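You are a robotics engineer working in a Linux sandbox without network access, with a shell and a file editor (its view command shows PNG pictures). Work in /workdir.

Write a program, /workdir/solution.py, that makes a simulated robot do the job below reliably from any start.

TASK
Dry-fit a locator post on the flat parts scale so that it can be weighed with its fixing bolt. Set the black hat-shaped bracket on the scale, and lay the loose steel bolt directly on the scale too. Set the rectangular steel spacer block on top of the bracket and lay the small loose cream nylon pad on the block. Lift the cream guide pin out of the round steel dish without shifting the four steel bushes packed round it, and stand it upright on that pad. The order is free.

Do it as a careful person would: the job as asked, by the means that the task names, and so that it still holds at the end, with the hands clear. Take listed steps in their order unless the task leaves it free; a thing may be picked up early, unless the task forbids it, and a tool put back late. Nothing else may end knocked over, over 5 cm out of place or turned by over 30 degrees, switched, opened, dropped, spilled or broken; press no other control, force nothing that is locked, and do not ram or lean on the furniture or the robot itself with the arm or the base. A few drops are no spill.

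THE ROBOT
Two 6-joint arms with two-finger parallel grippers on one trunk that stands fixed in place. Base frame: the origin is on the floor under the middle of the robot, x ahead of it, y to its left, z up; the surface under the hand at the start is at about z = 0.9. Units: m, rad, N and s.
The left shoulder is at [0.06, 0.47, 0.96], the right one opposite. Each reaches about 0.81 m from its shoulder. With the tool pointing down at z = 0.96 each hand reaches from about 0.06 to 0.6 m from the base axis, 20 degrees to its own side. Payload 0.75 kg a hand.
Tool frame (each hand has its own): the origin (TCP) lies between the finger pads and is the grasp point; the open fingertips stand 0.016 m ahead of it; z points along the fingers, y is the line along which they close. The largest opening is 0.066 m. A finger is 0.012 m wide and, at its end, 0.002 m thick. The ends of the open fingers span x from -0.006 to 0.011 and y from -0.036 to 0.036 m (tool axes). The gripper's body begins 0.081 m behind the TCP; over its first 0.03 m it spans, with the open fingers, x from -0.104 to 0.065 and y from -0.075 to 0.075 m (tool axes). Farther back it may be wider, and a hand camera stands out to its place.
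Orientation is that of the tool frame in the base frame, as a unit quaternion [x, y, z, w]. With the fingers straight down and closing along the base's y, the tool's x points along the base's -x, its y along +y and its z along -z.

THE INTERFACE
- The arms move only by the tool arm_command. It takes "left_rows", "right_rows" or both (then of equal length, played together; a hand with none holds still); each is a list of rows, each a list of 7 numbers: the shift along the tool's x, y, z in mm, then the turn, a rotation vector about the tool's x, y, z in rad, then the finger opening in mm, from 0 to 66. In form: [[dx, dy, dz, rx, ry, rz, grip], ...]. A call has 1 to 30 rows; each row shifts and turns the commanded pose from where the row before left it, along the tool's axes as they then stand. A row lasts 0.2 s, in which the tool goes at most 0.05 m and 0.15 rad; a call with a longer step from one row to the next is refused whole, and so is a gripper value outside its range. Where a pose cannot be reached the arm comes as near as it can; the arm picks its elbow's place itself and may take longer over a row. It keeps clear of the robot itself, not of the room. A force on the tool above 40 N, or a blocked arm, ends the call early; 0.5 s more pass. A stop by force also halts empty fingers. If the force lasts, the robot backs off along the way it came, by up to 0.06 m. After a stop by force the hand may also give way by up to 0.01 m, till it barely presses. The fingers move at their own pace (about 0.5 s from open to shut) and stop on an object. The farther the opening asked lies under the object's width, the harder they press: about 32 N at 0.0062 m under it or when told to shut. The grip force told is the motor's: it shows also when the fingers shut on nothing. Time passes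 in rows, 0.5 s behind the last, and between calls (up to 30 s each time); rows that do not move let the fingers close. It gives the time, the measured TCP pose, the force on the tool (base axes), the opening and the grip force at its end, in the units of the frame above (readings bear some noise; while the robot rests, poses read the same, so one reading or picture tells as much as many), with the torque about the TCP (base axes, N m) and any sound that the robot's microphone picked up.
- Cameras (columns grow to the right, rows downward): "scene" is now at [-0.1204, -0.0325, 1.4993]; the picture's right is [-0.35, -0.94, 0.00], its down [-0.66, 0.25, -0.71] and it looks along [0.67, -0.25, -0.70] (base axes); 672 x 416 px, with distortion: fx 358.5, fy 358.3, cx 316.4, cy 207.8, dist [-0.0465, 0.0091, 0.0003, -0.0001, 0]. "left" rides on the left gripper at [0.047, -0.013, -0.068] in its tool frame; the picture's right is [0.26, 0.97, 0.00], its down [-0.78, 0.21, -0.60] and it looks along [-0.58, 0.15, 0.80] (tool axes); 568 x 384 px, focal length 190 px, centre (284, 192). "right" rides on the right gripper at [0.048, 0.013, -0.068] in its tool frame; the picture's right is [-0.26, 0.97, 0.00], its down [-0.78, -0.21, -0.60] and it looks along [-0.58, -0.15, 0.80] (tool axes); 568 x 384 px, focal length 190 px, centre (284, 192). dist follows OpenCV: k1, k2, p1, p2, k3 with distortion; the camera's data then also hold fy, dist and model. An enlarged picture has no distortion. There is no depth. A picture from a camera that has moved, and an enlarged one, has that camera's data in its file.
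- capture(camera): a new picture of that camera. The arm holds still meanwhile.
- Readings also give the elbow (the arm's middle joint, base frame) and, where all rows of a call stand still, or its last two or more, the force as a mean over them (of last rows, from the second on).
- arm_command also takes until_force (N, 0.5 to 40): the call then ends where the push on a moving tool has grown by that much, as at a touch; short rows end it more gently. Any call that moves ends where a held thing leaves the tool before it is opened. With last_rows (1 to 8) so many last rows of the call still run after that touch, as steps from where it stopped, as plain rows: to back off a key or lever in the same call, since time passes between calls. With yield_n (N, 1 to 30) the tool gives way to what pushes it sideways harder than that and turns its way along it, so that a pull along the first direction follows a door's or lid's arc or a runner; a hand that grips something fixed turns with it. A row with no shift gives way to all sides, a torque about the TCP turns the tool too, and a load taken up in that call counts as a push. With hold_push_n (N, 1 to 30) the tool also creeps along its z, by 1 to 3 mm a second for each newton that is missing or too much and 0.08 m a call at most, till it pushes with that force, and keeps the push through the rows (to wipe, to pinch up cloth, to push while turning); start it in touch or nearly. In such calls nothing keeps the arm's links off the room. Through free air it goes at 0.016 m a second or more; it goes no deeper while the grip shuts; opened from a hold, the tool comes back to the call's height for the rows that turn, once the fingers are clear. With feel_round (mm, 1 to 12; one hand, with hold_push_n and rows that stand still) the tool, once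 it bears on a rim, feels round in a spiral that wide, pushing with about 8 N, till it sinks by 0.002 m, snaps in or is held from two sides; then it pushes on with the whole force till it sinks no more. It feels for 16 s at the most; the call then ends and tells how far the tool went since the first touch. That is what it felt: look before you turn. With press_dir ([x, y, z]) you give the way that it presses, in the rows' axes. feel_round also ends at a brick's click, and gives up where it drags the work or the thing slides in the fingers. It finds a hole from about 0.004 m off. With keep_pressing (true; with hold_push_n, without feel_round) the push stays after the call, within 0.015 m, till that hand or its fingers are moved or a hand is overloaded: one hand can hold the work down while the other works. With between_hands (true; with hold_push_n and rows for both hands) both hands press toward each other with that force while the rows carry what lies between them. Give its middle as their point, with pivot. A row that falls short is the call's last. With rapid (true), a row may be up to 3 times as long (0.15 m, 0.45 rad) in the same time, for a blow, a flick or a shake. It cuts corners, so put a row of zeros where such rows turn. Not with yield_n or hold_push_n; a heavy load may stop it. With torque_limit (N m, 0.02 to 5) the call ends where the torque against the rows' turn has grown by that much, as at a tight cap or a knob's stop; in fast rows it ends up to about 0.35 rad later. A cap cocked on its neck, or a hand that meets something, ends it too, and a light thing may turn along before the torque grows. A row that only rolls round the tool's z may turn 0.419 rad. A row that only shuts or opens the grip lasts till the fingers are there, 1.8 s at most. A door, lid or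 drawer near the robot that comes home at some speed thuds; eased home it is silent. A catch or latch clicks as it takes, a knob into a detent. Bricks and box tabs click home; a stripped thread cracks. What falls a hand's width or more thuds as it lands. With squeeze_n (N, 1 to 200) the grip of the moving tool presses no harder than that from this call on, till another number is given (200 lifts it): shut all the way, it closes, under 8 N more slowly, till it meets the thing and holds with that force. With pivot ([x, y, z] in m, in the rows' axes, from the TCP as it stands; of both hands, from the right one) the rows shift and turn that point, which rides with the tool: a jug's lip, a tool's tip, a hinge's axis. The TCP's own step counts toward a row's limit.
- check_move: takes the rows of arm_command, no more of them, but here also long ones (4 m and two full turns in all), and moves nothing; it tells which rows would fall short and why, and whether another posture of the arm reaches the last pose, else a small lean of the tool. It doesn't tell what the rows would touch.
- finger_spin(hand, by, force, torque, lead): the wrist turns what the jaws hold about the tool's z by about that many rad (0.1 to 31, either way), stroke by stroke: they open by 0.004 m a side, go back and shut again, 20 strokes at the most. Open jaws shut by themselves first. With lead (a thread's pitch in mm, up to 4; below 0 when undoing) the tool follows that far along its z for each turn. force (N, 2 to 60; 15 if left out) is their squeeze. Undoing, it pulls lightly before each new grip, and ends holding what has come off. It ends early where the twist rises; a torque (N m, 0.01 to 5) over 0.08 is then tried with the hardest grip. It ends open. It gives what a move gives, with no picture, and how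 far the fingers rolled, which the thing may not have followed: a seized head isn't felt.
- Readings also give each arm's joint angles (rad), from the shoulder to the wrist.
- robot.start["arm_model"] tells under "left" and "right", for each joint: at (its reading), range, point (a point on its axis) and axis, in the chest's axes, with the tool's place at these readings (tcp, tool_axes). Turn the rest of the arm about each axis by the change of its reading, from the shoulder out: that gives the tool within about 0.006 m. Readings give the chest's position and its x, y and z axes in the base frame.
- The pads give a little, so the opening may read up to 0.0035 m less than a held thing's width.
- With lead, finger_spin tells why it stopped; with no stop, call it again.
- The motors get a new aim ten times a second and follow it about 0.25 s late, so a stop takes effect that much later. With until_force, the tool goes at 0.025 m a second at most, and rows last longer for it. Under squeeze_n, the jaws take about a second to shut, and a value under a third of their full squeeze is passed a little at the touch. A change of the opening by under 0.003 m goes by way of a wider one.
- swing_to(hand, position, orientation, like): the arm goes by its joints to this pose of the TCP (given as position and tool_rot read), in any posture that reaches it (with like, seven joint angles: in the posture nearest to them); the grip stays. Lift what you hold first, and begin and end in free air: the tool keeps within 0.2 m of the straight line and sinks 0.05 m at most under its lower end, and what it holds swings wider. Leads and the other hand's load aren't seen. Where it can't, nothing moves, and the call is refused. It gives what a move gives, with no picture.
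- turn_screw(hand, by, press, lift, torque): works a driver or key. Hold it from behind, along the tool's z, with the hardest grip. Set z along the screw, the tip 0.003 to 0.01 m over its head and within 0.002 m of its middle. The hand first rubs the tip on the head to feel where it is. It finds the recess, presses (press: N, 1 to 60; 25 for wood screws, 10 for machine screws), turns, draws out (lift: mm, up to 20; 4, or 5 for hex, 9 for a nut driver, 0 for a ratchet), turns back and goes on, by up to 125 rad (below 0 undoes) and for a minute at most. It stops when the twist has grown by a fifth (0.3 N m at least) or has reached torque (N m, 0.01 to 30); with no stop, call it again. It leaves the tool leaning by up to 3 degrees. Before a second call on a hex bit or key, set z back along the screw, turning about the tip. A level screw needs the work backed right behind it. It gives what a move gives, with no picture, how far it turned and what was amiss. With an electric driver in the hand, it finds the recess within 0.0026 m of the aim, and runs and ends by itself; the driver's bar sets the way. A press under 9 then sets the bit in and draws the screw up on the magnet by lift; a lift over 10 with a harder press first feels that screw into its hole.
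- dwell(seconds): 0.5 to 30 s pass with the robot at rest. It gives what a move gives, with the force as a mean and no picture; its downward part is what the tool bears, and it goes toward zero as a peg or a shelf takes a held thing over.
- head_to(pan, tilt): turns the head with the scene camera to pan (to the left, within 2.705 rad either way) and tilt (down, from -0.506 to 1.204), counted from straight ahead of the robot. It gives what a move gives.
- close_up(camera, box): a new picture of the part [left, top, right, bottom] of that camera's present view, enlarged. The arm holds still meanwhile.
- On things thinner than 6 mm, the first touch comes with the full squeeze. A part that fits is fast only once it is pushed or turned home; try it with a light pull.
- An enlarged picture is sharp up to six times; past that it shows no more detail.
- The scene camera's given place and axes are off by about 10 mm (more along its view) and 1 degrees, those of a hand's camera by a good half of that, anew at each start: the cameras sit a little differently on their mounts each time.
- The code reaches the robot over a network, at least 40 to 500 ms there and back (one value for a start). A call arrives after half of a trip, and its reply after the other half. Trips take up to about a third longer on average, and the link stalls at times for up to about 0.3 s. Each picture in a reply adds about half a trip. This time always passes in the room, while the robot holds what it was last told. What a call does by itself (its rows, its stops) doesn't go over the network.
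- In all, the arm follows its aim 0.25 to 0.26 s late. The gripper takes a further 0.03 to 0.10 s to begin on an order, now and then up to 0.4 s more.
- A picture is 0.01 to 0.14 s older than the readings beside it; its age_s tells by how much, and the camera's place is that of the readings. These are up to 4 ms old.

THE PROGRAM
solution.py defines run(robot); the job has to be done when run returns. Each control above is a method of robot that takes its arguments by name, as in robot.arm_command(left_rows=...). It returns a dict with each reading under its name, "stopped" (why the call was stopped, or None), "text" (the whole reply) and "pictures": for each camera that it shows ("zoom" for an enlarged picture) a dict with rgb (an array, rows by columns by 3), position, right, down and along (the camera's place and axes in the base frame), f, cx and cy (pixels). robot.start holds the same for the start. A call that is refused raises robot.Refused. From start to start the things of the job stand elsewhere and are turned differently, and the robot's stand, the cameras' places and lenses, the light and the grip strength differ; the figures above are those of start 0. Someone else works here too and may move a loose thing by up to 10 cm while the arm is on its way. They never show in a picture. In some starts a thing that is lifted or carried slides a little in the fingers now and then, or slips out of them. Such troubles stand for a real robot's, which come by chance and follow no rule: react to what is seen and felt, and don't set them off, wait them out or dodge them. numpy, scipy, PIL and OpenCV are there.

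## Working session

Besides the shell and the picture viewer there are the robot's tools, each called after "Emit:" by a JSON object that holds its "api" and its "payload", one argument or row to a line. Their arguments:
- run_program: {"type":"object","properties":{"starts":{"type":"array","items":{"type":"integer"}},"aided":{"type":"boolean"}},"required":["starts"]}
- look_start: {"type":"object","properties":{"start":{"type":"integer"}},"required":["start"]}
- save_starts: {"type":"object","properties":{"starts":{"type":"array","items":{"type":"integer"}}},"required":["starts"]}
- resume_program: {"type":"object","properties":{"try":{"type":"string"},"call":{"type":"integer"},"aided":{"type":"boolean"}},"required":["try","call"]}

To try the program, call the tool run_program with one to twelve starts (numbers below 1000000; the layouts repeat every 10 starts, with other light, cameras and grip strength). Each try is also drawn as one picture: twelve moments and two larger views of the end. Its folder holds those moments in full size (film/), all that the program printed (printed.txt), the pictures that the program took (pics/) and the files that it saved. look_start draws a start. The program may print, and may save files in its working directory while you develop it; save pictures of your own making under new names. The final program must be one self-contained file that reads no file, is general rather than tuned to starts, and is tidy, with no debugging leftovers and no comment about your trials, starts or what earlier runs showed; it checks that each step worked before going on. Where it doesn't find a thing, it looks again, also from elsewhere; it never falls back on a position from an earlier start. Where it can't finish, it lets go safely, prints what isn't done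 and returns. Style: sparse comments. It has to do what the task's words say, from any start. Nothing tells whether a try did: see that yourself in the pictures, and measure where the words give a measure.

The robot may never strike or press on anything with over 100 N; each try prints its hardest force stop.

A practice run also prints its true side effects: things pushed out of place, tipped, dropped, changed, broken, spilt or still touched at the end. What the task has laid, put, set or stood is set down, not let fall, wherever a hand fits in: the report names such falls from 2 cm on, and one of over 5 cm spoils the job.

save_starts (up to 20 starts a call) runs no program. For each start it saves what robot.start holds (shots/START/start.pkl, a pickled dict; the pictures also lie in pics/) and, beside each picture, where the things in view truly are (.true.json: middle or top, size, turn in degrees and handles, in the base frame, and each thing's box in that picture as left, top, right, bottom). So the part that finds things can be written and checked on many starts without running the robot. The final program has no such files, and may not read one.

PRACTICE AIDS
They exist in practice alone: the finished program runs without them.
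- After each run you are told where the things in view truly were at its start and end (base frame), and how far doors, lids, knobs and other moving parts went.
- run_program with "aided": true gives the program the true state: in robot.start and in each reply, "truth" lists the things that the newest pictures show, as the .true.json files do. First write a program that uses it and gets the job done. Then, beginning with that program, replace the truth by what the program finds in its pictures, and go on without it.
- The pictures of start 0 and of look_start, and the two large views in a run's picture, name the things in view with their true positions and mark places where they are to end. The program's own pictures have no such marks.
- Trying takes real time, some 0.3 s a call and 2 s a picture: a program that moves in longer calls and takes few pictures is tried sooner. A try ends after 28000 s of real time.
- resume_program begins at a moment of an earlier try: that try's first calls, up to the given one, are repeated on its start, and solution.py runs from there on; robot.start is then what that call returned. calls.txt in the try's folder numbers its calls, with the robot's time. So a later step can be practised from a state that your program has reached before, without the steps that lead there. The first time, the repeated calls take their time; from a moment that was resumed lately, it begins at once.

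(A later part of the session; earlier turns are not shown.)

Emit:
{"api": "run_program", "payload": {
  "starts": [64,65,66,67,68,69,70,71,72,73,74,75]
}}

```text
start 64: the program ran to its end; ended at 526 s after 137 calls; force stops 0; side effects: none; picture: runs/019_start64/film.png
truly, at the start (base frame, m): black hat bracket middle [0.545, -0.284, 0.911], turned -129.0 degrees; parts scale pan top [0.421, -0.05, 0.918], turned 90.0 degrees; bolt middle [0.315, -0.381, 0.909], turned 112.0 degrees; low steel spacer block middle [0.396, -0.254, 0.908], turned -86.0 degrees; spare nylon rest pad middle [0.546, -0.185, 0.907], turned -179.0 degrees; nylon guide pin middle [0.449, 0.15, 0.969], turned 90.0 degrees; steel spacer bush middle [0.449, 0.188, 0.929], turned 90.0 degrees; steel spacer bush middle [0.449, 0.112, 0.929], turned 90.0 degrees; steel spacer bush middle [0.411, 0.15, 0.929], turned 90.0 degrees; steel spacer bush middle [0.487, 0.15, 0.929], turned 90.0 degrees; parts scale middle [0.439, -0.05, 0.909], turned 90.0 degrees; measuring jug middle [0.44, -0.58, 0.972], turned 120.0 degrees; steel parts dish middle [0.449, 0.15, 0.921], turned 90.0 degrees; parts scale tare button middle [0.525, 0.005, 0.919], slid to -0.0 (shut 0.0, open 0.002)
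truly, at the end (base frame, m): black hat bracket middle [0.421, -0.059, 0.929], turned 180.0 degrees; parts scale pan top [0.421, -0.05, 0.918], turned 90.0 degrees; bolt middle [0.39, 0.0, 0.927], turned -2.0 degrees; low steel spacer block middle [0.422, -0.059, 0.948], turned -90.0 degrees; spare nylon rest pad middle [0.421, -0.058, 0.963], turned -180.0 degrees; nylon guide pin middle [0.421, -0.058, 1.025], turned 91.0 degrees; steel spacer bush middle [0.449, 0.188, 0.929], turned 90.0 degrees; steel spacer bush middle [0.449, 0.112, 0.929], turned 90.0 degrees; steel spacer bush middle [0.411, 0.15, 0.929], turned 90.0 degrees; steel spacer bush middle [0.487, 0.15, 0.929], turned 90.0 degrees; measuring jug middle [0.44, -0.58, 0.972], turned 120.0 degrees; lid middle [0.46, -0.85, 1.16], turned 110.0 degrees
truly, parts that move: parts scale tare button slides from 0 (shut) to 2 (open) mm: -0 at the start, -0 to -0 on the way, -0 at the end

start 65: the program ran to its end; ended at 505 s after 132 calls; force stops 0; side effects: none; picture: runs/019_start65/film.png
truly, at the start (base frame, m): black hat bracket middle [0.556, -0.382, 0.911], turned 134.0 degrees; parts scale pan top [0.492, -0.099, 0.918], turned 90.0 degrees; bolt middle [0.386, -0.403, 0.909], turned 66.0 degrees; low steel spacer block middle [0.479, -0.289, 0.908], turned 83.0 degrees; spare nylon rest pad middle [0.565, -0.279, 0.907], turned 130.0 degrees; nylon guide pin middle [0.52, 0.101, 0.969], turned 90.0 degrees; steel spacer bush middle [0.52, 0.139, 0.929], turned 90.0 degrees; steel spacer bush middle [0.52, 0.063, 0.929], turned 90.0 degrees; steel spacer bush middle [0.482, 0.101, 0.929], turned 90.0 degrees; steel spacer bush middle [0.558, 0.101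, 0.929], turned 90.0 degrees; measuring jug middle [0.44, -0.58, 0.972], turned 120.0 degrees; parts scale middle [0.51, -0.099, 0.909], turned 90.0 degrees; steel parts dish middle [0.52, 0.101, 0.921], turned 90.0 degrees
truly, at the end (base frame, m): black hat bracket middle [0.483, -0.069, 0.929], turned 180.0 degrees; parts scale pan top [0.492, -0.099, 0.918], turned 90.0 degrees; bolt middle [0.473, -0.149, 0.927], turned -1.0 degrees; low steel spacer block middle [0.486, -0.064, 0.948], turned 178.0 degrees; spare nylon rest pad middle [0.487, -0.064, 0.963], turned 178.0 degrees; nylon guide pin middle [0.484, -0.064, 1.025], turned 118.0 degrees; steel spacer bush middle [0.52, 0.139, 0.929], turned 90.0 degrees; steel spacer bush middle [0.52, 0.063, 0.929], turned 90.0 degrees; steel spacer bush middle [0.482, 0.101, 0.929], turned 90.0 degrees; steel spacer bush middle [0.558, 0.101, 0.929], turned 90.0 degrees; measuring jug middle [0.44, -0.58, 0.972], turned 120.0 degrees; lid middle [0.46, -0.85, 1.16], turned 110.0 degrees
truly, parts that move: parts scale tare button slides from 0 (shut) to 2 (open) mm: -0 at the start, -0 to -0 on the way, -0 at the end

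start 66: the program did not end by itself; ended at 36 s after 18 calls; force stops 0; side effects: none; picture: runs/019_start66/film.png
truly, at the start (base frame, m): black hat bracket middle [0.485, -0.346, 0.911], turned 31.0 degrees; parts scale pan top [0.492, -0.091, 0.918], turned 90.0 degrees; bolt middle [0.396, -0.374, 0.909], turned -102.0 degrees; low steel spacer block middle [0.346, -0.19, 0.908], turned -131.0 degrees; spare nylon rest pad middle [0.71, -0.234, 0.907], turned -178.0 degrees; nylon guide pin middle [0.52, 0.109, 0.969], turned 90.0 degrees; steel spacer bush middle [0.52, 0.147, 0.929], turned 90.0 degrees; steel spacer bush middle [0.52, 0.071, 0.929], turned 90.0 degrees; steel spacer bush middle [0.482, 0.109, 0.929], turned 90.0 degrees; steel spacer bush middle [0.558, 0.109, 0.929], turned 90.0 degrees; measuring jug middle [0.44, -0.58, 0.972], turned 120.0 degrees; parts scale middle [0.51, -0.091, 0.909], turned 90.0 degrees; steel parts dish middle [0.52, 0.109, 0.921], turned 90.0 degrees; parts scale tare button middle [0.596, -0.036, 0.919], slid to -0.0 (shut 0.0, open 0.002)
truly, at the end (base frame, m): black hat bracket middle [0.485, -0.346, 0.911], turned 31.0 degrees; parts scale pan top [0.492, -0.091, 0.918], turned 90.0 degrees; bolt middle [0.396, -0.374, 0.909], turned -102.0 degrees; low steel spacer block middle [0.346, -0.19, 0.908], turned -131.0 degrees; spare nylon rest pad middle [0.71, -0.234, 0.907], turned -178.0 degrees; nylon guide pin middle [0.52, 0.109, 0.969], turned 90.0 degrees; steel spacer bush middle [0.52, 0.147, 0.929], turned 90.0 degrees; steel spacer bush middle [0.52, 0.071, 0.929], turned 90.0 degrees; steel spacer bush middle [0.482, 0.109, 0.929], turned 90.0 degrees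; steel spacer bush middle [0.558, 0.109, 0.929], turned 90.0 degrees; measuring jug middle [0.44, -0.58, 0.972], turned 120.0 degrees; lid middle [0.46, -0.85, 1.16], turned 110.0 degrees
truly, parts that move: parts scale tare button slides from 0 (shut) to 2 (open) mm: -0 at the start, -0 to -0 on the way, -0 at the end

start 67: the program ran to its end; ended at 359 s after 129 calls; force stops 0; side effects: none; picture: runs/019_start67/film.png
truly, at the start (base frame, m): black hat bracket middle [0.469, -0.323, 0.911], turned 96.0 degrees; parts scale pan top [0.423, -0.05, 0.918], turned 90.0 degrees; bolt middle [0.372, -0.365, 0.909], turned -147.0 degrees; low steel spacer block middle [0.534, -0.209, 0.908], turned 10.0 degrees; spare nylon rest pad middle [0.617, -0.204, 0.907], turned 133.0 degrees; nylon guide pin middle [0.451, 0.15, 0.969], turned 90.0 degrees; steel spacer bush middle [0.451, 0.188, 0.929], turned 90.0 degrees; steel spacer bush middle [0.451, 0.112, 0.929], turned 90.0 degrees; steel spacer bush middle [0.413, 0.15, 0.929], turned 90.0 degrees; steel spacer bush middle [0.489, 0.15, 0.929], turned 90.0 degrees; parts scale middle [0.441, -0.05, 0.909], turned 90.0 degrees; measuring jug middle [0.44, -0.58, 0.972], turned 120.0 degrees; steel parts dish middle [0.451, 0.15, 0.921], turned 90.0 degrees
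truly, at the end (base frame, m): black hat bracket middle [0.422, -0.059, 0.929], turned 0.0 degrees; parts scale pan top [0.423, -0.05, 0.918], turned 90.0 degrees; bolt middle [0.392, -0.001, 0.927], turned -1.0 degrees; low steel spacer block middle [0.423, -0.059, 0.948], turned 0.0 degrees; spare nylon rest pad middle [0.423, -0.059, 0.963], turned 89.0 degrees; nylon guide pin middle [0.423, -0.059, 1.025], turned 99.0 degrees; steel spacer bush middle [0.451, 0.188, 0.929], turned 90.0 degrees; steel spacer bush middle [0.451, 0.112, 0.929], turned 90.0 degrees; steel spacer bush middle [0.413, 0.15, 0.929], turned 90.0 degrees; steel spacer bush middle [0.489, 0.15, 0.929], turned 90.0 degrees; measuring jug middle [0.44, -0.58, 0.972], turned 120.0 degrees; lid middle [0.46, -0.85, 1.16], turned 110.0 degrees
truly, parts that move: parts scale tare button slides from 0 (shut) to 2 (open) mm: -0 at the start, -0 to -0 on the way, -0 at the end

start 68: the program ran to its end; ended at 582 s after 138 calls; force stops 0; side effects: none; picture: runs/019_start68/film.png
truly, at the start (base frame, m): black hat bracket middle [0.5, -0.203, 0.911], turned 107.0 degrees; parts scale pan top [0.455, -0.05, 0.918], turned 90.0 degrees; bolt middle [0.317, -0.327, 0.909], turned 26.0 degrees; low steel spacer block middle [0.45, -0.344, 0.908], turned -16.0 degrees; spare nylon rest pad middle [0.631, -0.252, 0.907], turned -20.0 degrees; nylon guide pin middle [0.483, 0.15, 0.969], turned 90.0 degrees; steel spacer bush middle [0.483, 0.188, 0.929], turned 90.0 degrees; steel spacer bush middle [0.483, 0.112, 0.929], turned 90.0 degrees; steel spacer bush middle [0.445, 0.15, 0.929], turned 90.0 degrees; steel spacer bush middle [0.521, 0.15, 0.929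], turned 90.0 degrees; parts scale middle [0.473, -0.05, 0.909], turned 90.0 degrees; measuring jug middle [0.44, -0.58, 0.972], turned 120.0 degrees; steel parts dish middle [0.483, 0.15, 0.921], turned 90.0 degrees; parts scale tare button middle [0.559, 0.005, 0.919], slid to -0.0 (shut 0.0, open 0.002)
truly, at the end (base frame, m): black hat bracket middle [0.435, -0.047, 0.929], turned 90.0 degrees; parts scale pan top [0.455, -0.05, 0.918], turned 90.0 degrees; bolt middle [0.502, -0.079, 0.927], turned -91.0 degrees; low steel spacer block middle [0.437, -0.047, 0.948], turned -89.0 degrees; spare nylon rest pad middle [0.436, -0.046, 0.963], turned 0.0 degrees; nylon guide pin middle [0.436, -0.046, 1.025], turned 45.0 degrees; steel spacer bush middle [0.483, 0.188, 0.929], turned 90.0 degrees; steel spacer bush middle [0.483, 0.112, 0.929], turned 90.0 degrees; steel spacer bush middle [0.445, 0.15, 0.929], turned 90.0 degrees; steel spacer bush middle [0.521, 0.15, 0.929], turned 90.0 degrees; measuring jug middle [0.44, -0.58, 0.972], turned 120.0 degrees; lid middle [0.46, -0.85, 1.16], turned 110.0 degrees
truly, parts that move: parts scale tare button slides from 0 (shut) to 2 (open) mm: -0 at the start, -0 to -0 on the way, -0 at the end
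the bolt has shifted
the bolt has shifted

start 69: the program ran to its end; ended at 351 s after 136 calls; force stops 0; side effects: none; picture: runs/019_start69/film.png
truly, at the start (base frame, m): black hat bracket middle [0.534, -0.399, 0.911], turned 88.0 degrees; parts scale pan top [0.437, -0.05, 0.918], turned 90.0 degrees; bolt middle [0.306, -0.385, 0.909], turned -138.0 degrees; low steel spacer block middle [0.338, -0.261, 0.908], turned -89.0 degrees; spare nylon rest pad middle [0.547, -0.24, 0.907], turned -169.0 degrees; nylon guide pin middle [0.465, 0.15, 0.969], turned 90.0 degrees; steel spacer bush middle [0.465, 0.188, 0.929], turned 90.0 degrees; steel spacer bush middle [0.465, 0.112, 0.929], turned 90.0 degrees; steel spacer bush middle [0.427, 0.15, 0.929], turned 90.0 degrees; steel spacer bush middle [0.503, 0.15, 0.929], turned 90.0 degrees; measuring jug middle [0.44, -0.58, 0.972], turned 120.0 degrees; parts scale middle [0.455, -0.05, 0.909], turned 90.0 degrees; steel parts dish middle [0.465, 0.15, 0.921], turned 90.0 degrees
truly, at the end (base frame, m): black hat bracket middle [0.439, -0.059, 0.929], turned -180.0 degrees; parts scale pan top [0.437, -0.05, 0.918], turned 90.0 degrees; bolt middle [0.409, 0.002, 0.927], turned -2.0 degrees; low steel spacer block middle [0.44, -0.056, 0.948], turned -1.0 degrees; spare nylon rest pad middle [0.441, -0.057, 0.963], turned 179.0 degrees; nylon guide pin middle [0.441, -0.058, 1.025], turned 104.0 degrees; steel spacer bush middle [0.465, 0.188, 0.929], turned 90.0 degrees; steel spacer bush middle [0.465, 0.112, 0.929], turned 90.0 degrees; steel spacer bush middle [0.427, 0.15, 0.929], turned 90.0 degrees; steel spacer bush middle [0.503, 0.15, 0.929], turned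 90.0 degrees; measuring jug middle [0.44, -0.58, 0.972], turned 120.0 degrees; lid middle [0.46, -0.85, 1.16], turned 110.0 degrees
truly, parts that move: parts scale tare button slides from 0 (shut) to 2 (open) mm: -0 at the start, -0 to -0 on the way, -0 at the end

start 70: the program ran to its end; ended at 349 s after 133 calls; force stops 0; side effects: none; picture: runs/019_start70/film.png
truly, at the start (base frame, m): black hat bracket middle [0.371, -0.284, 0.911], turned 108.0 degrees; parts scale pan top [0.44, -0.05, 0.918], turned 90.0 degrees; bolt middle [0.34, -0.407, 0.909], turned 107.0 degrees; low steel spacer block middle [0.484, -0.18, 0.908], turned 117.0 degrees; spare nylon rest pad middle [0.584, -0.251, 0.907], turned -162.0 degrees; nylon guide pin middle [0.468, 0.15, 0.969], turned 90.0 degrees; steel spacer bush middle [0.468, 0.188, 0.929], turned 90.0 degrees; steel spacer bush middle [0.468, 0.112, 0.929], turned 90.0 degrees; steel spacer bush middle [0.43, 0.15, 0.929], turned 90.0 degrees; steel spacer bush middle [0.506, 0.15, 0.929], turned 90.0 degrees; measuring jug middle [0.44, -0.58, 0.972], turned 120.0 degrees; steel parts dish middle [0.468, 0.15, 0.921], turned 90.0 degrees; parts scale middle [0.458, -0.05, 0.909], turned 90.0 degrees
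truly, at the end (base frame, m): black hat bracket middle [0.441, -0.059, 0.929], turned 0.0 degrees; parts scale pan top [0.44, -0.05, 0.918], turned 90.0 degrees; bolt middle [0.411, -0.001, 0.927], turned 179.0 degrees; low steel spacer block middle [0.444, -0.057, 0.948], turned 1.0 degrees; spare nylon rest pad middle [0.445, -0.057, 0.963], turned -90.0 degrees; nylon guide pin middle [0.444, -0.058, 1.025], turned 105.0 degrees; steel spacer bush middle [0.468, 0.188, 0.929], turned 90.0 degrees; steel spacer bush middle [0.468, 0.112, 0.929], turned 90.0 degrees; steel spacer bush middle [0.43, 0.15, 0.929], turned 90.0 degrees; steel spacer bush middle [0.506, 0.15, 0.929], turned 90.0 degrees; measuring jug middle [0.44, -0.58, 0.972], turned 120.0 degrees; lid middle [0.46, -0.85, 1.16], turned 110.0 degrees
truly, parts that move: parts scale tare button slides from 0 (shut) to 2 (open) mm: -0 at the start, -0 to -0 on the way, -0 at the end

start 71: the program ran to its end; ended at 921 s after 247 calls; force stops 0; side effects: none; picture: runs/019_start71/film.png
truly, at the start (base frame, m): black hat bracket middle [0.47, -0.282, 0.911], turned -33.0 degrees; parts scale pan top [0.487, 0.0, 0.918], turned 90.0 degrees; bolt middle [0.383, -0.127, 0.909], turned 150.0 degrees; low steel spacer block middle [0.366, -0.19, 0.908], turned -129.0 degrees; spare nylon rest pad middle [0.704, -0.167, 0.907], turned 166.0 degrees; nylon guide pin middle [0.515, 0.2, 0.969], turned 90.0 degrees; steel spacer bush middle [0.515, 0.238, 0.929], turned 90.0 degrees; steel spacer bush middle [0.515, 0.162, 0.929], turned 90.0 degrees; steel spacer bush middle [0.477, 0.2, 0.929], turned 90.0 degrees; steel spacer bush middle [0.553, 0.2, 0.929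], turned 90.0 degrees; parts scale middle [0.505, 0.0, 0.909], turned 90.0 degrees; steel parts dish middle [0.515, 0.2, 0.921], turned 90.0 degrees; parts scale tare button middle [0.591, 0.055, 0.919], slid to -0.0 (shut 0.0, open 0.002); measuring jug middle [0.49, -0.53, 0.972], turned 120.0 degrees
truly, at the end (base frame, m): black hat bracket middle [0.469, -0.008, 0.929], turned 89.0 degrees; parts scale pan top [0.487, 0.0, 0.918], turned 90.0 degrees; bolt middle [0.536, -0.029, 0.927], turned -91.0 degrees; low steel spacer block middle [0.471, -0.007, 0.948], turned -1.0 degrees; spare nylon rest pad middle [0.461, -0.062, 0.929], turned -99.0 degrees; nylon guide pin middle [0.352, -0.116, 0.955], turned 75.0 degrees; steel spacer bush middle [0.515, 0.238, 0.929], turned 90.0 degrees; steel spacer bush middle [0.515, 0.162, 0.929], turned 90.0 degrees; steel spacer bush middle [0.477, 0.2, 0.929], turned 90.0 degrees; steel spacer bush middle [0.553, 0.2, 0.929], turned 90.0 degrees; measuring jug middle [0.49, -0.53, 0.972], turned 120.0 degrees; lid middle [0.51, -0.8, 1.16], turned 110.0 degrees
truly, parts that move: parts scale tare button slides from 0 (shut) to 2 (open) mm: -0 at the start, -0 to -0 on the way, -0 at the end
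the pin has shifted
something holds the left hand up
something holds the left hand up
the pad has shifted
the pad has shifted
the pad has shifted
the pad is not where it was
no grip brings the pad to its place
no grip brings the pad to its place
no grip brings the pad to its place
not done: the pad is not on the block
not done: the pin is not on the pad

start 72: the program ran to its end; ended at 695 s after 207 calls; force stops 0; side effects: none; picture: runs/019_start72/film.png
truly, at the start (base frame, m): black hat bracket middle [0.453, -0.41, 0.911], turned -179.0 degrees; parts scale pan top [0.384, -0.05, 0.918], turned 90.0 degrees; bolt middle [0.312, -0.256, 0.909], turned -89.0 degrees; low steel spacer block middle [0.396, -0.21, 0.908], turned -120.0 degrees; spare nylon rest pad middle [0.534, -0.285, 0.907], turned 110.0 degrees; nylon guide pin middle [0.412, 0.15, 0.969], turned 90.0 degrees; steel spacer bush middle [0.412, 0.188, 0.929], turned 90.0 degrees; steel spacer bush middle [0.412, 0.112, 0.929], turned 90.0 degrees; steel spacer bush middle [0.374, 0.15, 0.929], turned 90.0 degrees; steel spacer bush middle [0.45, 0.15, 0.929], turned 90.0 degrees; parts scale middle [0.402, -0.05, 0.909], turned 90.0 degrees; measuring jug middle [0.44, -0.58, 0.972], turned 120.0 degrees; steel parts dish middle [0.412, 0.15, 0.921], turned 90.0 degrees; parts scale tare button middle [0.488, 0.005, 0.919], slid to -0.0 (shut 0.0, open 0.002)
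truly, at the end (base frame, m): black hat bracket middle [0.386, -0.038, 0.929], turned 0.0 degrees; parts scale pan top [0.384, -0.05, 0.918], turned 90.0 degrees; bolt middle [0.385, -0.097, 0.925], turned 176.0 degrees; low steel spacer block middle [0.387, -0.038, 0.948], turned 91.0 degrees; spare nylon rest pad middle [0.389, -0.038, 0.963], turned -179.0 degrees; nylon guide pin middle [0.385, -0.04, 1.025], turned 90.0 degrees; steel spacer bush middle [0.412, 0.188, 0.929], turned 90.0 degrees; steel spacer bush middle [0.412, 0.112, 0.929], turned 90.0 degrees; steel spacer bush middle [0.374, 0.15, 0.929], turned 90.0 degrees; steel spacer bush middle [0.45, 0.15, 0.929], turned 90.0 degrees; measuring jug middle [0.44, -0.58, 0.972], turned 120.0 degrees; lid middle [0.46, -0.85, 1.16], turned 110.0 degrees; steel parts dish middle [0.412, 0.15, 0.921], turned 90.0 degrees
truly, parts that move: parts scale tare button slides from 0 (shut) to 2 (open) mm: -0 at the start, -0 to -0 on the way, -0 at the end
the right arm stopped: stopped in row 16 (right hand): the held thing left the tool; the commanded pose is now the measured one
the right arm stopped: stopped in row 12 (right hand): the held thing left the tool; the commanded pose is now the measured one
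the right arm stopped: stopped in row 10 (right hand): the held thing left the tool; the commanded pose is now the measured one

start 73: the program ran to its end; ended at 484 s after 130 calls; force stops 0; side effects: none; picture: runs/019_start73/film.png
truly, at the start (base frame, m): black hat bracket middle [0.551, -0.357, 0.911], turned -1.0 degrees; parts scale pan top [0.492, -0.115, 0.918], turned 90.0 degrees; bolt middle [0.346, -0.339, 0.909], turned -104.0 degrees; low steel spacer block middle [0.49, -0.253, 0.908], turned 166.0 degrees; spare nylon rest pad middle [0.611, -0.266, 0.907], turned 167.0 degrees; nylon guide pin middle [0.52, 0.085, 0.969], turned 90.0 degrees; steel spacer bush middle [0.52, 0.123, 0.929], turned 90.0 degrees; steel spacer bush middle [0.52, 0.047, 0.929], turned 90.0 degrees; steel spacer bush middle [0.482, 0.085, 0.929], turned 90.0 degrees; lid middle [0.46, -0.8, 1.16], turned 110.0 degrees; deionised water jug middle [0.46, -0.8, 1.034], turned 110.0 degrees; measuring jug middle [0.44, -0.53, 0.972], turned 120.0 degrees; steel parts dish middle [0.52, 0.085, 0.921], turned 90.0 degrees
truly, at the end (base frame, m): black hat bracket middle [0.455, -0.094, 0.929], turned 90.0 degrees; bolt middle [0.522, -0.145, 0.927], turned -91.0 degrees; low steel spacer block middle [0.455, -0.094, 0.948], turned 90.0 degrees; spare nylon rest pad middle [0.454, -0.093, 0.963], turned 179.0 degrees; nylon guide pin middle [0.454, -0.093, 1.025], turned 105.0 degrees; steel spacer bush middle [0.52, 0.123, 0.929], turned 90.0 degrees; steel spacer bush middle [0.52, 0.047, 0.929], turned 90.0 degrees; steel spacer bush middle [0.482, 0.085, 0.929], turned 90.0 degrees; steel spacer bush middle [0.558, 0.085, 0.929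], turned 90.0 degrees; measuring jug middle [0.44, -0.53, 0.972], turned 120.0 degrees; lid middle [0.46, -0.8, 1.16], turned 110.0 degrees; deionised water jug middle [0.46, -0.8, 1.034], turned 110.0 degrees
truly, parts that move: parts scale tare button slides from 0 (shut) to 2 (open) mm: -0 at the start, -0 to -0 on the way, -0 at the end

start 74: the program ran to its end; ended at 517 s after 127 calls; force stops 0; side effects: none; picture: runs/019_start74/film.png
truly, at the start (base frame, m): black hat bracket middle [0.545, -0.284, 0.911], turned -129.0 degrees; parts scale pan top [0.421, -0.05, 0.918], turned 90.0 degrees; bolt middle [0.315, -0.381, 0.909], turned 112.0 degrees; low steel spacer block middle [0.396, -0.254, 0.908], turned -86.0 degrees; spare nylon rest pad middle [0.546, -0.185, 0.907], turned -179.0 degrees; nylon guide pin middle [0.449, 0.15, 0.969], turned 90.0 degrees; steel spacer bush middle [0.449, 0.188, 0.929], turned 90.0 degrees; steel spacer bush middle [0.449, 0.112, 0.929], turned 90.0 degrees; steel spacer bush middle [0.411, 0.15, 0.929], turned 90.0 degrees; steel spacer bush middle [0.487, 0.15, 0.929], turned 90.0 degrees; parts scale middle [0.439, -0.05, 0.909], turned 90.0 degrees; measuring jug middle [0.44, -0.58, 0.972], turned 120.0 degrees; steel parts dish middle [0.449, 0.15, 0.921], turned 90.0 degrees; parts scale tare button middle [0.525, 0.005, 0.919], slid to -0.0 (shut 0.0, open 0.002)
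truly, at the end (base frame, m): black hat bracket middle [0.421, -0.04, 0.929], turned -180.0 degrees; parts scale pan top [0.421, -0.05, 0.918], turned 90.0 degrees; bolt middle [0.4, -0.098, 0.927], turned 179.0 degrees; low steel spacer block middle [0.423, -0.037, 0.948], turned 0.0 degrees; spare nylon rest pad middle [0.422, -0.037, 0.963], turned 90.0 degrees; nylon guide pin middle [0.423, -0.038, 1.025], turned 104.0 degrees; steel spacer bush middle [0.449, 0.188, 0.929], turned 90.0 degrees; steel spacer bush middle [0.449, 0.112, 0.929], turned 90.0 degrees; steel spacer bush middle [0.411, 0.15, 0.929], turned 90.0 degrees; steel spacer bush middle [0.487, 0.15, 0.929], turned 90.0 degrees; measuring jug middle [0.44, -0.58, 0.972], turned 120.0 degrees; lid middle [0.46, -0.85, 1.16], turned 110.0 degrees
truly, parts that move: parts scale tare button slides from 0 (shut) to 2 (open) mm: -0 at the start, -0 to -0 on the way, -0 at the end

start 75: the program did not end by itself; ended at 25 s after 11 calls; force stops 0; side effects: none; picture: runs/019_start75/film.png
truly, at the start (base frame, m): black hat bracket middle [0.556, -0.382, 0.911], turned 134.0 degrees; parts scale pan top [0.492, -0.099, 0.918], turned 90.0 degrees; bolt middle [0.386, -0.403, 0.909], turned 66.0 degrees; low steel spacer block middle [0.479, -0.289, 0.908], turned 83.0 degrees; spare nylon rest pad middle [0.565, -0.279, 0.907], turned 130.0 degrees; nylon guide pin middle [0.52, 0.101, 0.969], turned 90.0 degrees; steel spacer bush middle [0.52, 0.139, 0.929], turned 90.0 degrees; steel spacer bush middle [0.52, 0.063, 0.929], turned 90.0 degrees; steel spacer bush middle [0.482, 0.101, 0.929], turned 90.0 degrees; measuring jug middle [0.44, -0.58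, 0.972], turned 120.0 degrees; parts scale middle [0.51, -0.099, 0.909], turned 90.0 degrees
truly, at the end (base frame, m): black hat bracket middle [0.556, -0.382, 0.911], turned 134.0 degrees; parts scale pan top [0.492, -0.099, 0.918], turned 90.0 degrees; bolt middle [0.386, -0.403, 0.909], turned 66.0 degrees; low steel spacer block middle [0.479, -0.289, 0.908], turned 83.0 degrees; spare nylon rest pad middle [0.565, -0.279, 0.907], turned 130.0 degrees; nylon guide pin middle [0.52, 0.101, 0.969], turned 90.0 degrees; steel spacer bush middle [0.52, 0.139, 0.929], turned 90.0 degrees; steel spacer bush middle [0.52, 0.063, 0.929], turned 90.0 degrees; steel spacer bush middle [0.482, 0.101, 0.929], turned 90.0 degrees; steel spacer bush middle [0.558, 0.101, 0.929], turned 90.0 degrees; measuring jug middle [0.44, -0.58, 0.972], turned 120.0 degrees; lid middle [0.46, -0.85, 1.16], turned 110.0 degrees
```

```bash
cd /workdir; for s in 66 75; do echo == $s; ls runs/019_start$s runs/019_start$s/pics; cat runs/019_start$s/printed.txt; cat runs/019_start$s/calls.txt; done; echo; head -30 runs/019_start64/calls.txt | cut -c1-160
```

```text
== 66
runs/019_start66:
calls.txt
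film
film.png
pics
printed.txt
solution.py

runs/019_start66/pics:
000_left.json
000_left.png
000_right.json
000_right.png
000_scene.json
000_scene.png
004_scene.json
004_scene.png
005_zoom.json
005_zoom.png
006_zoom.json
006_zoom.png
007_zoom.json
007_zoom.png
008_zoom.json
008_zoom.png
010_zoom.json
010_zoom.png
012_zoom.json
012_zoom.png
013_zoom.json
013_zoom.png
015_zoom.json
015_zoom.png
016_zoom.json
016_zoom.png
017_zoom.json
017_zoom.png
018_zoom.json
018_zoom.png
019_zoom.json
019_zoom.png
020_zoom.json
020_zoom.png
022_zoom.json
022_zoom.png
1 1.6 s swing_to
2 2.9 s swing_to
3 4.0 s head_to
4 4.1 s capture
5 4.2 s close_up
6 4.3 s close_up
7 4.5 s close_up
8 9.3 s close_up
9 19.1 s close_up
10 21.8 s close_up
11 24.1 s close_up
12 24.4 s close_up
13 28.1 s close_up
14 28.4 s close_up
15 28.7 s close_up
16 29.1 s close_up
17 35.2 s close_up
18 35.6 s close_up
== 75
runs/019_start75:
calls.txt
film
film.png
pics
printed.txt
solution.py

runs/019_start75/pics:
000_left.json
000_left.png
000_right.json
000_right.png
000_scene.json
000_scene.png
004_scene.json
004_scene.png
005_zoom.json
005_zoom.png
006_zoom.json
006_zoom.png
007_zoom.json
007_zoom.png
008_zoom.json
008_zoom.png
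010_zoom.json
010_zoom.png
012_zoom.json
012_zoom.png
013_zoom.json
013_zoom.png
1 1.9 s swing_to
2 2.9 s swing_to
3 4.1 s head_to
4 4.2 s capture
5 4.4 s close_up
6 4.6 s close_up
7 4.8 s close_up
8 9.3 s close_up
9 19.7 s close_up
10 22.5 s close_up
11 25.1 s close_up

1 1.9 s swing_to
2 2.9 s swing_to
3 4.2 s head_to
4 4.2 s capture
5 4.4 s close_up
6 4.5 s close_up
7 4.7 s close_up
8 10.6 s close_up
9 10.8 s close_up
10 21.2 s close_up
11 27.9 s close_up
12 43.5 s close_up
13 45.5 s close_up
14 47.8 s close_up
15 49.6 s close_up
16 52.2 s close_up
17 53.8 s close_up
18 64.6 s close_up
19 65.7 s close_up
20 85.7 s arm_command
21 86.8 s capture
22 97.8 s arm_command
23 98.5 s capture
24 107.1 s arm_command
25 109.1 s arm_command
26 109.4 s capture
27 116.5 s arm_command
28 117.3 s capture
29 121.0 s arm_command
30 124.4 s arm_command
```

```bash
cd /workdir && cat src/c_filter.py src/d_arm.py src/e_world.py
```

```text
# ---------------------------------------------------------------- filter

class Filter:
    """Named vectors and poses with one joint covariance; dx stands for a change of them all."""

    def __init__(self):
        self.values, self.slots, self.P = {}, {}, np.zeros((0, 0))

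    def get(self, name, dx=None):
        value = self.values[name]
        if dx is None:
            return value
        return nudged(value, dx[self.slots[name]]) if value.ndim == 2 else value + dx[self.slots[name]]

    def put(self, name, value, sigma):
        if name not in self.slots:
            self.slots[name] = slice(len(self.P), len(self.P) + len(sigma))
            self.P = np.pad(self.P, (0, len(sigma)))
        self.values[name] = np.array(value, float)
        self.fade(name, 0.0, sigma)

    def fade(self, name, keep, sigma):
        slot = self.slots[name]
        self.P[slot] *= keep
        self.P[:, slot] *= keep
        self.P[slot, slot] += np.diag(np.square(sigma))

    def derive(self, name, function, sigma):
        """Replace a pose by function(dx), keeping how it depends on all the rest."""
        if name not in self.slots:
            self.put(name, np.eye(4), np.zeros(6))
        change = np.eye(len(self.P))
        T = function(0 * change[0])
        moved = np.array([function(step) for step in 1e-6 * change])
        turned = moved[:, :3, :3] @ T[:3, :3].T
        change[self.slots[name]] = np.c_[moved[:, :3, 3] - T[:3, 3], turned[:, (2, 0, 1), (1, 2, 0)]].T / 1e-6
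        self.P = change @ self.P @ change.T
        self.values[name] = T
        self.fade(name, 1.0, sigma)

    def root(self):
        variances, axes = np.linalg.eigh(self.P)
        return (axes * np.sqrt(variances.clip(0)))[:, variances > 1e-12]

    def accept(self, dx, P):
        self.values = {name: self.get(name, dx) for name in self.values}
        self.P = P

    def copy(self):
        other = Filter()
        other.values, other.slots, other.P = dict(self.values), dict(self.slots), self.P.copy()
        return other


# ---------------------------------------------------------------- arms

UPPER_ARM, LOWER_ARM, HAND = 0.3059, 0.3, 0.2
LONGEST = 0.6
JOINT_STOPS = np.array([(-3.04, -1.8, 0.22, -3.04, 0.05, -3.04), (3.04, 1.21, 3.09, 3.04, 2.185, 3.04)])
JOINT_RANGE = JOINT_STOPS + np.outer((1, -1), (0.05, 0.1, 0.12, 0.4, 0.11, 0.22))


class Arm:
    """One arm as its motors tell it: kinematics, and moves that allow for the joints' friction."""

    def __init__(self, robot, side):
        self.robot, self.side = robot, side
        self.shoulder = np.array(robot.start["chest position"]) + (0.06, 0.47 if side == "left" else -0.47, 0)
        self.note(robot.start)
        self.told_eye = inv(self.pose(self.q)) @ View(robot.start["pictures"][side]).told
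        self.eye = self.told_eye
        self.sightings = 0
        self.aim = None
        self.grip = WIDEST
        self.load = 0.0
        self.bias = np.zeros((2, 6))

    def forearm(self, q):
        upper = 1.375 - q[1]
        lower = upper - q[2] + 0.196
        reach = UPPER_ARM * np.cos(upper) + LOWER_ARM * np.cos(lower)
        rise = UPPER_ARM * np.sin(upper) + LOWER_ARM * np.sin(lower)
        return pose(self.shoulder + (reach * np.cos(q[0]), reach * np.sin(q[0]), rise), rot(z=q[0]) @ rot(y=-lower))

    def pose(self, q):
        T = self.forearm(q)
        R = T[:3, :3] @ rot(x=q[3]) @ rot(y=q[4]) @ rot(x=q[5]) @ rot(y=np.pi / 2)
        return pose(T[:3, 3] + HAND * R[:, 2], R)

    def wrist(self, T):
        return T[..., :3, 3] - HAND * T[..., :3, 2] - self.shoulder

    def joints(self, T):
        x, y, z = np.moveaxis(self.wrist(T), -1, 0)
        span, turn, rise = np.sqrt(x * x + y * y + z * z), np.arctan2(y, x), np.arctan2(z, np.hypot(x, y))
        upper, lower = (rise + sign * np.arccos(((a * a + span * span - b * b) / (2 * a * span)).clip(-1, 1))
                        for sign, a, b in ((1, UPPER_ARM, LOWER_ARM), (-1, LOWER_ARM, UPPER_ARM)))
        ahead = np.stack([np.cos(turn) * np.cos(lower), np.sin(turn) * np.cos(lower), np.sin(lower)], -1)
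        left = np.stack([-np.sin(turn), np.cos(turn), 0 * turn], -1)
        M = np.stack([ahead, left, np.cross(ahead, left)], -2) @ T[..., :3, :3]
        return np.stack([turn, 1.375 - upper, upper - lower + 0.196, np.arctan2(M[..., 1, 2], -M[..., 2, 2]),
                         np.arccos(M[..., 0, 2].clip(-1, 1)), np.arctan2(M[..., 0, 1], -M[..., 0, 0])], -1)

    def strain(self, T):
        """A cost that grows towards the limits of reach and is infinite past them."""
        q, span = self.joints(T), norm(self.wrist(T))
        excess = ((span - 0.56) / 0.03, (0.27 - span) / 0.06, (0.7 - q[..., 4]) / 0.35, (q[..., 4] - 1.8) / 0.3,
                  (abs(q[..., 3]) - 0.8) / 0.8, (abs(q[..., 5]) - 1.4) / 1.2)
        inside = (span < LONGEST) & (span > 0.17) & ((q > JOINT_RANGE[0]) & (q < JOINT_RANGE[1])).all(-1)
        return np.where(inside, (np.clip(excess, 0, None) ** 2).sum(0), np.inf)

    def note(self, reply):
        R = Rotation.from_quat(reply[self.side + "_tool_rot"]).as_matrix()
        self.q = self.joints(pose(reply[self.side + "_position"], R))
        self.opening = reply[self.side + "_opening"]
        self.posture = list(reply[self.side + "_joint angles"])

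    def call(self, control, **arguments):
        try:
            reply = getattr(self.robot, control)(**arguments)
        except self.robot.Refused as refusal:
            raise Trouble(f"the {self.side} arm refused: {refusal}")
        self.note(reply)
        if reply["stopped"] or "out of reach" in reply["text"]:
            self.aim = None
            raise Trouble(f"the {self.side} arm stopped: {reply['stopped'] or 'out of reach'}")

    def play(self, steps, **options):
        rows = [[*map(float, np.r_[1000 * T[:3, 3], rotvec(T[:3, :3]), 1000 * self.grip])] for T in steps]
        for i in range(0, len(rows), 30):
            self.call("arm_command", **{self.side + "_rows": rows[i:i + 30]}, **options)

    def swing(self, T):
        """The one move to an absolute pose; after it the commanded pose is known."""
        self.call("swing_to", hand=self.side, position=T[:3, 3].tolist(), like=self.posture,
                  orientation=Rotation.from_matrix(T[:3, :3]).as_quat().tolist())
        self.aim = self.joints(T)

    def upright_steps(self, rise, count):
        return [pose(rise * self.pose(self.q)[2, :3])] * count

    def back_off(self):
        """Rise from wherever the command was left, and learn it again."""
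        with contextlib.suppress(Trouble):
            self.play(self.upright_steps(0.008, 5))
        self.swing(self.pose(self.q.clip(*JOINT_RANGE)))
        self.bias[:] = 0

    def let_go(self):
        """Lower what the fingers hold till it touches, and open them."""
        self.aim = None
        with contextlib.suppress(Trouble):
            self.play(self.upright_steps(-0.005, 60), until_force=25)
        self.fingers(self.opening + 2 * SPARE)
        self.back_off()

    def gripping(self):
        return self.grip == 0 and self.opening > 0.004

    def fingers(self, opening, squeeze=200):
        self.grip = min(opening, WIDEST)
        self.play([np.eye(4)] * 2, squeeze_n=squeeze)

    def lag(self, q, way):
        """How far the command must lead the joints to turn them the given way, or to rest them (0)."""
        out = norm(self.forearm(q)[:2, 3] - self.shoulder[:2]) - 0.3
        sag = np.array([0, -0.0165 - 0.077 * out - 0.004 * self.load, 0.001, 0, -0.004, 0])
        friction = np.array([0.0027, 0.0185 + 0.018 * out, 0.006, 0.004, 0.004, 0.004])
        return sag + way * friction + self.bias[0] + way * self.bias[1]

    def drive(self, path, paces, free=True):
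        """Go through the joint angles of path at the paces, in metres a row. Free moves teach the lag."""
        aims, at, way = [self.aim], self.q, np.zeros(6)
        for q in path:
            moves = abs(q - at) > 0.001
            way = np.where(moves, np.sign(q - at), way)
            aims += [np.where(moves, end + self.lag(end, way), aims[-1]) for end in (at, q)]
            at = np.where(moves, q, at)
        paces = np.repeat(paces, 2)
        # Taking up a joint's slack moves nothing, so it need not be slow.
        paces[::2] = paces[::2].clip(0.012)
        moves = np.array([untwist(step) for step in self.steps(aims)])
        rows = np.maximum(norm(moves[:, :3]) / paces, norm(moves[:, 3:]) / (5 * paces).clip(0, 0.085))
        marks = np.r_[0, np.cumsum(rows + 1e-9)]
        t = np.linspace(0, 1, int(1.1 * marks[-1]) + 3)
        t = marks[-1] * (t - 0.4 * np.sin(2 * np.pi * t) / (2 * np.pi))
        aims = np.transpose([np.interp(t, marks, joint) for joint in np.transpose(aims)])
        # Joints left under strain would creep on.
        rest = np.where(way == 0, self.aim, at + self.lag(at, 0))
        self.play(self.steps([*aims, aims[-1], aims[-1], rest]))
        self.aim = rest.clip(*JOINT_STOPS)
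        if norm(self.pose(self.q)[:3, 3] - self.pose(at)[:3, 3]) > 0.018:
            self.aim = None
            raise Trouble(f"the {self.side} arm did not get where it was sent")
        if free:
            miss = abs(way) * (at - self.q).clip(-0.012, 0.012)
            self.bias = (self.bias + (0.5 * miss, 0.15 * way * miss)).clip(-0.02, 0.02)

    def steps(self, aims):
        poses = [self.pose(aim.clip(*JOINT_STOPS)) for aim in aims]
        return [inv(a) @ b for a, b in zip(poses, poses[1:])]
# ---------------------------------------------------------------- the estimate of the scene

SLABS, POSTS = ("block", "pad"), ("post", "other post")
SHAPES = dict(scale=scale_shape(), dish=dish_shape(), pin=pin_shape(), bracket=bracket_shape(), bolt=bolt_shape(),
              pad=box_shape((0.046, 0.06, 0.014), 0.0003), block=box_shape((0.04, 0.03, 0.016), 0.001),
              jug=jug_shape(), **dict.fromkeys(POSTS, post_shape()))
WEIGHTS = dict(bracket=0.9, bolt=0.4, block=1.5, pad=0.4, pin=1.2)

HEAD_ERROR = np.array([0.008, 0.008, 0.012, 0.014, 0.014, 0.014])
MOUNT_ERROR = np.array([0.0035, 0.0035, 0.008, 0.006, 0.006, 0.006])
# Six joint offsets, a twist of the tool and the height of the bench.
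ARM_ERROR = np.r_[np.radians([0.8, 1.3, 1.8, 2.5, 1.8, 5.0]), [0.002] * 3, [0.008] * 3, 0.003]
SHAKE = np.array([0.0009] * 3 + [0.005] * 3)
# Shares of an outline that agree with a picture.
SEEN, LIKELY, SURE, CLEAR = 0.42, 0.5, 0.6, 0.72


def lying_flat(shift, turn):
    return np.array([shift, shift, 0.0002, 0.002, 0.002, turn])


def anyhow(shift, turn):
    return np.repeat([shift, turn], 3)


def sliding(shift, turn):
    return np.array([shift, 0.0003, shift, turn / 6, turn, turn / 6])


class World:
    """Where the things and the hands truly are, as far as the pictures have shown it."""

    def __init__(self, robot):
        self.robot = robot
        self.arms = [Arm(robot, side) for side in ("right", "left")]
        self.head = View(robot.start["pictures"]["scene"])
        self.head_pose = None
        self.holders = {}
        self.looked_from = {}
        self.lost_at = collections.defaultdict(list)
        self.state = Filter()
        self.state.put("head", np.zeros(6), HEAD_ERROR)
        for arm in self.arms:
            self.state.put(arm, np.zeros(13), ARM_ERROR)
            self.state.put((arm, "shake"), np.zeros(6), SHAKE)

    def __contains__(self, name):
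        return name in self.holders

    def held(self, arm):
        return next((name for name, holder in self.holders.items() if holder is arm), None)

    def loose(self):
        return [name for name, holder in self.holders.items() if holder is None]

    def place(self, name, dx=None):
        T, arm = self.state.get(name, dx), self.holders[name]
        return T if arm is None else self.tool(arm, dx) @ T

    def top(self, name):
        T = self.place(name)
        return T[2, 3] + SHAPES[name].depth(T[:3, :3])

    def bottom(self, name):
        return 2 * self.place(name)[2, 3] - self.top(name)

    def tool(self, arm, dx=None):
        error = self.state.get(arm, dx)
        T = arm.pose(arm.q + error[:6]) @ twist(error[6:12] + self.state.get((arm, "shake"), dx))
        return shifted(T, error[12] * UP)

    def goal(self, arm, T):
        """The joint readings at which the tool truly stands at T."""
        error = self.state.get(arm)
        T = shifted(T, -error[12] * UP) @ inv(twist(error[6:12] + self.state.get((arm, "shake"))))
        return arm.joints(T) - error[:6]

    def camera(self, view, dx=None):
        if view.arm:
            return self.tool(view.arm, dx) @ view.arm.eye
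        return view.told @ twist(self.state.get("head", dx))

    def screens(self, view):
        back, found = inv(self.camera(view)), []
        for arm in self.arms:
            T = self.tool(arm)
            margin = 0.0015 if arm is view.arm else 0.012
            found += [(shape, back @ T @ pose((0, side * arm.opening / 2, 0)), margin)
                      for shape, side in zip(FINGER_SCREENS, SIDES)]
            if arm is not view.arm:
                found += [(PALM_SCREEN, back @ T, margin), (FOREARM_SCREEN, back @ arm.forearm(arm.q), 0.025)]
        return found

    def turn_head(self, pan, tilt):
        if self.head_pose != (pan, tilt):
            self.robot.head_to(pan=pan, tilt=tilt)
            self.head_pose = (pan, tilt)
            self.head = View(self.robot.capture(camera="scene")["pictures"]["scene"])
            self.state.fade("head", 1.0, HEAD_ERROR / 4)

    def head_view(self, point, spread):
        """An enlarged view of the point; spread is the tangent of half its width."""
        size = np.array([self.head.width, self.head.height])
        half = size * spread * self.head.focal[0] / size[0]
        middle = self.head.pixels(apply(inv(self.camera(self.head)), point)).clip(half, size - half)
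        box = np.r_[middle - half, middle + half].round().astype(int).tolist()
        return View(self.robot.close_up(camera="scene", box=box)["pictures"]["zoom"])

    def hand_view(self, arm):
        view = View(self.robot.capture(camera=arm.side)["pictures"][arm.side], arm)
        T = view.told @ inv(arm.told_eye)
        arm.q = arm.joints(T)
        step = inv(self.looked_from.get(arm, T)) @ T
        keep = np.exp(-(norm(step[:3, 3]) + 0.2 * norm(rotvec(step[:3, :3])) + 0.005) / 0.12)
        self.state.values[arm, "shake"] = keep * self.state.get((arm, "shake"))
        self.state.fade((arm, "shake"), keep, SHAKE * np.sqrt(1 - keep * keep))
        self.looked_from[arm] = T
        return view

    def fit_eye(self, view):
        """Find how the hand's camera sits, from the outlines of the open fingers."""
        arm = view.arm
        fingers = np.array([pose((0, side * arm.opening / 2, 0)) for side in SIDES])
        fit = Fit(view, FINGER_EDGES, lambda dx: inv(arm.told_eye @ twist(dx)) @ fingers, np.diag(MOUNT_ERROR))
        if not (fit.agreement > 0.55).all():
            return False
        arm.eye = arm.told_eye @ twist(fit.shift)
        return True

    def observe(self, view, names=None, least=SEEN):
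        """Fit the known things to a view and take in what agrees; gives each one's agreement, nan if unclear."""
        back, screens = inv(self.camera(view)), self.screens(view)
        agreement = collections.defaultdict(lambda: np.nan)
        near = [name for name in self.holders if name != "jug"
                and view.shows(apply(back @ self.place(name), SHAPES[name].points)).any()]
        names = [name for name in near if names is None or name in names]
        while names:
            def layout(dx):
                return inv(self.camera(view, dx)) @ np.array([self.place(name, dx) for name in names])

            others = [(SHAPES[name], back @ self.place(name), 0.002) for name in near if name not in names]
            fit = Fit(view, [SHAPES[name] for name in names], layout, self.state.root(), screens + others)
            for name, outline, share in zip(names, fit.outlines, fit.agreement):
                agreement[name] = share if share >= least or outline.length > 4 * Fit.SHORTEST else np.nan
            if not (fit.agreement < least).any():
                self.state.accept(fit.shift, fit.covariance())
                break
            names.pop(np.nanargmin(fit.agreement))
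        return agreement

    def track(self, view, names):
        """Observe. A named thing that agrees poorly may have moved, so it is also sought farther off."""
        for name in names:
            self.loosen(name, sliding(0.002, 0.05) if self.holders[name] else lying_flat(0.001, 0.015))
        before = self.state.copy()
        agreement = self.observe(view)
        for name in names:
            for sigma in [sliding(0.008, 0.3)] if self.holders[name] else [lying_flat(0.015, 0.25), anyhow(0.006, 0.2)]:
                if agreement[name] < CLEAR:
                    kept, self.state = self.state, before.copy()
                    self.loosen(name, sigma)
                    loosened = self.state.copy()
                    other = self.observe(view)
                    if other[name] > max(agreement[name] + 0.18, LIKELY):
                        agreement, before = other, loosened
                    else:
                        self.state = kept
        return agreement

    def loosen(self, name, sigma):
        self.state.fade(name, 1.0, sigma)

    def suppose(self, name, view, T, sigma):
        """Enter a thing that a view seems to show at T; its place errs as the view's camera does."""
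        seen = apply(inv(self.camera(view)), T[:3, 3])

        def along_ray(dx):
            camera = self.camera(view, dx)
            ray = camera[:3, :3] @ seen
            return pose(camera[:3, 3] + ray * (T[2, 3] - camera[2, 3]) / ray[2], T[:3, :3])

        self.state.derive(name, along_ray, sigma)
        self.holders[name] = None

    def forget(self, name):
        self.lost_at[name].append(self.place(name)[:3, 3])
        arm = self.holders.pop(name)
        if arm:
            arm.load = 0.0

    def take(self, arm, name):
        """The fingers have shut on the thing: they centre it, and may square a slab that lay askew."""
        R = self.tool(arm)[:3, :3].T @ self.place(name)[:3, :3]
        axis = R[:, abs(R[1]).argmax()]
        turn = np.cross(axis, (0, np.sign(axis[1]), 0)) / 2 * (name in SLABS)

        def in_hand(dx):
            T = inv(self.tool(arm, dx)) @ self.place(name, dx)
            return nudged(T, np.r_[0, -T[1, 3], 0, turn])

        self.state.derive(name, in_hand, anyhow(0.0015 + 0.02 * norm(turn), 0.03 + norm(turn)))
        self.holders[name], arm.load = arm, WEIGHTS[name]

    def set_down(self, name, rest, sigma):
        """The thing has come to lie with the height and tilt of rest, under where it was held."""
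        held = self.place(name)

        def settled(dx):
            T = self.place(name, dx)
            turn = rotvec(T[:3, :3] @ held[:3, :3].T)[2]
            return pose((*T[:2, 3], rest[2, 3]), rot(z=turn) @ rest[:3, :3])

        self.state.derive(name, settled, sigma)
        self.holders[name].load = 0.0
        self.holders[name] = None
```

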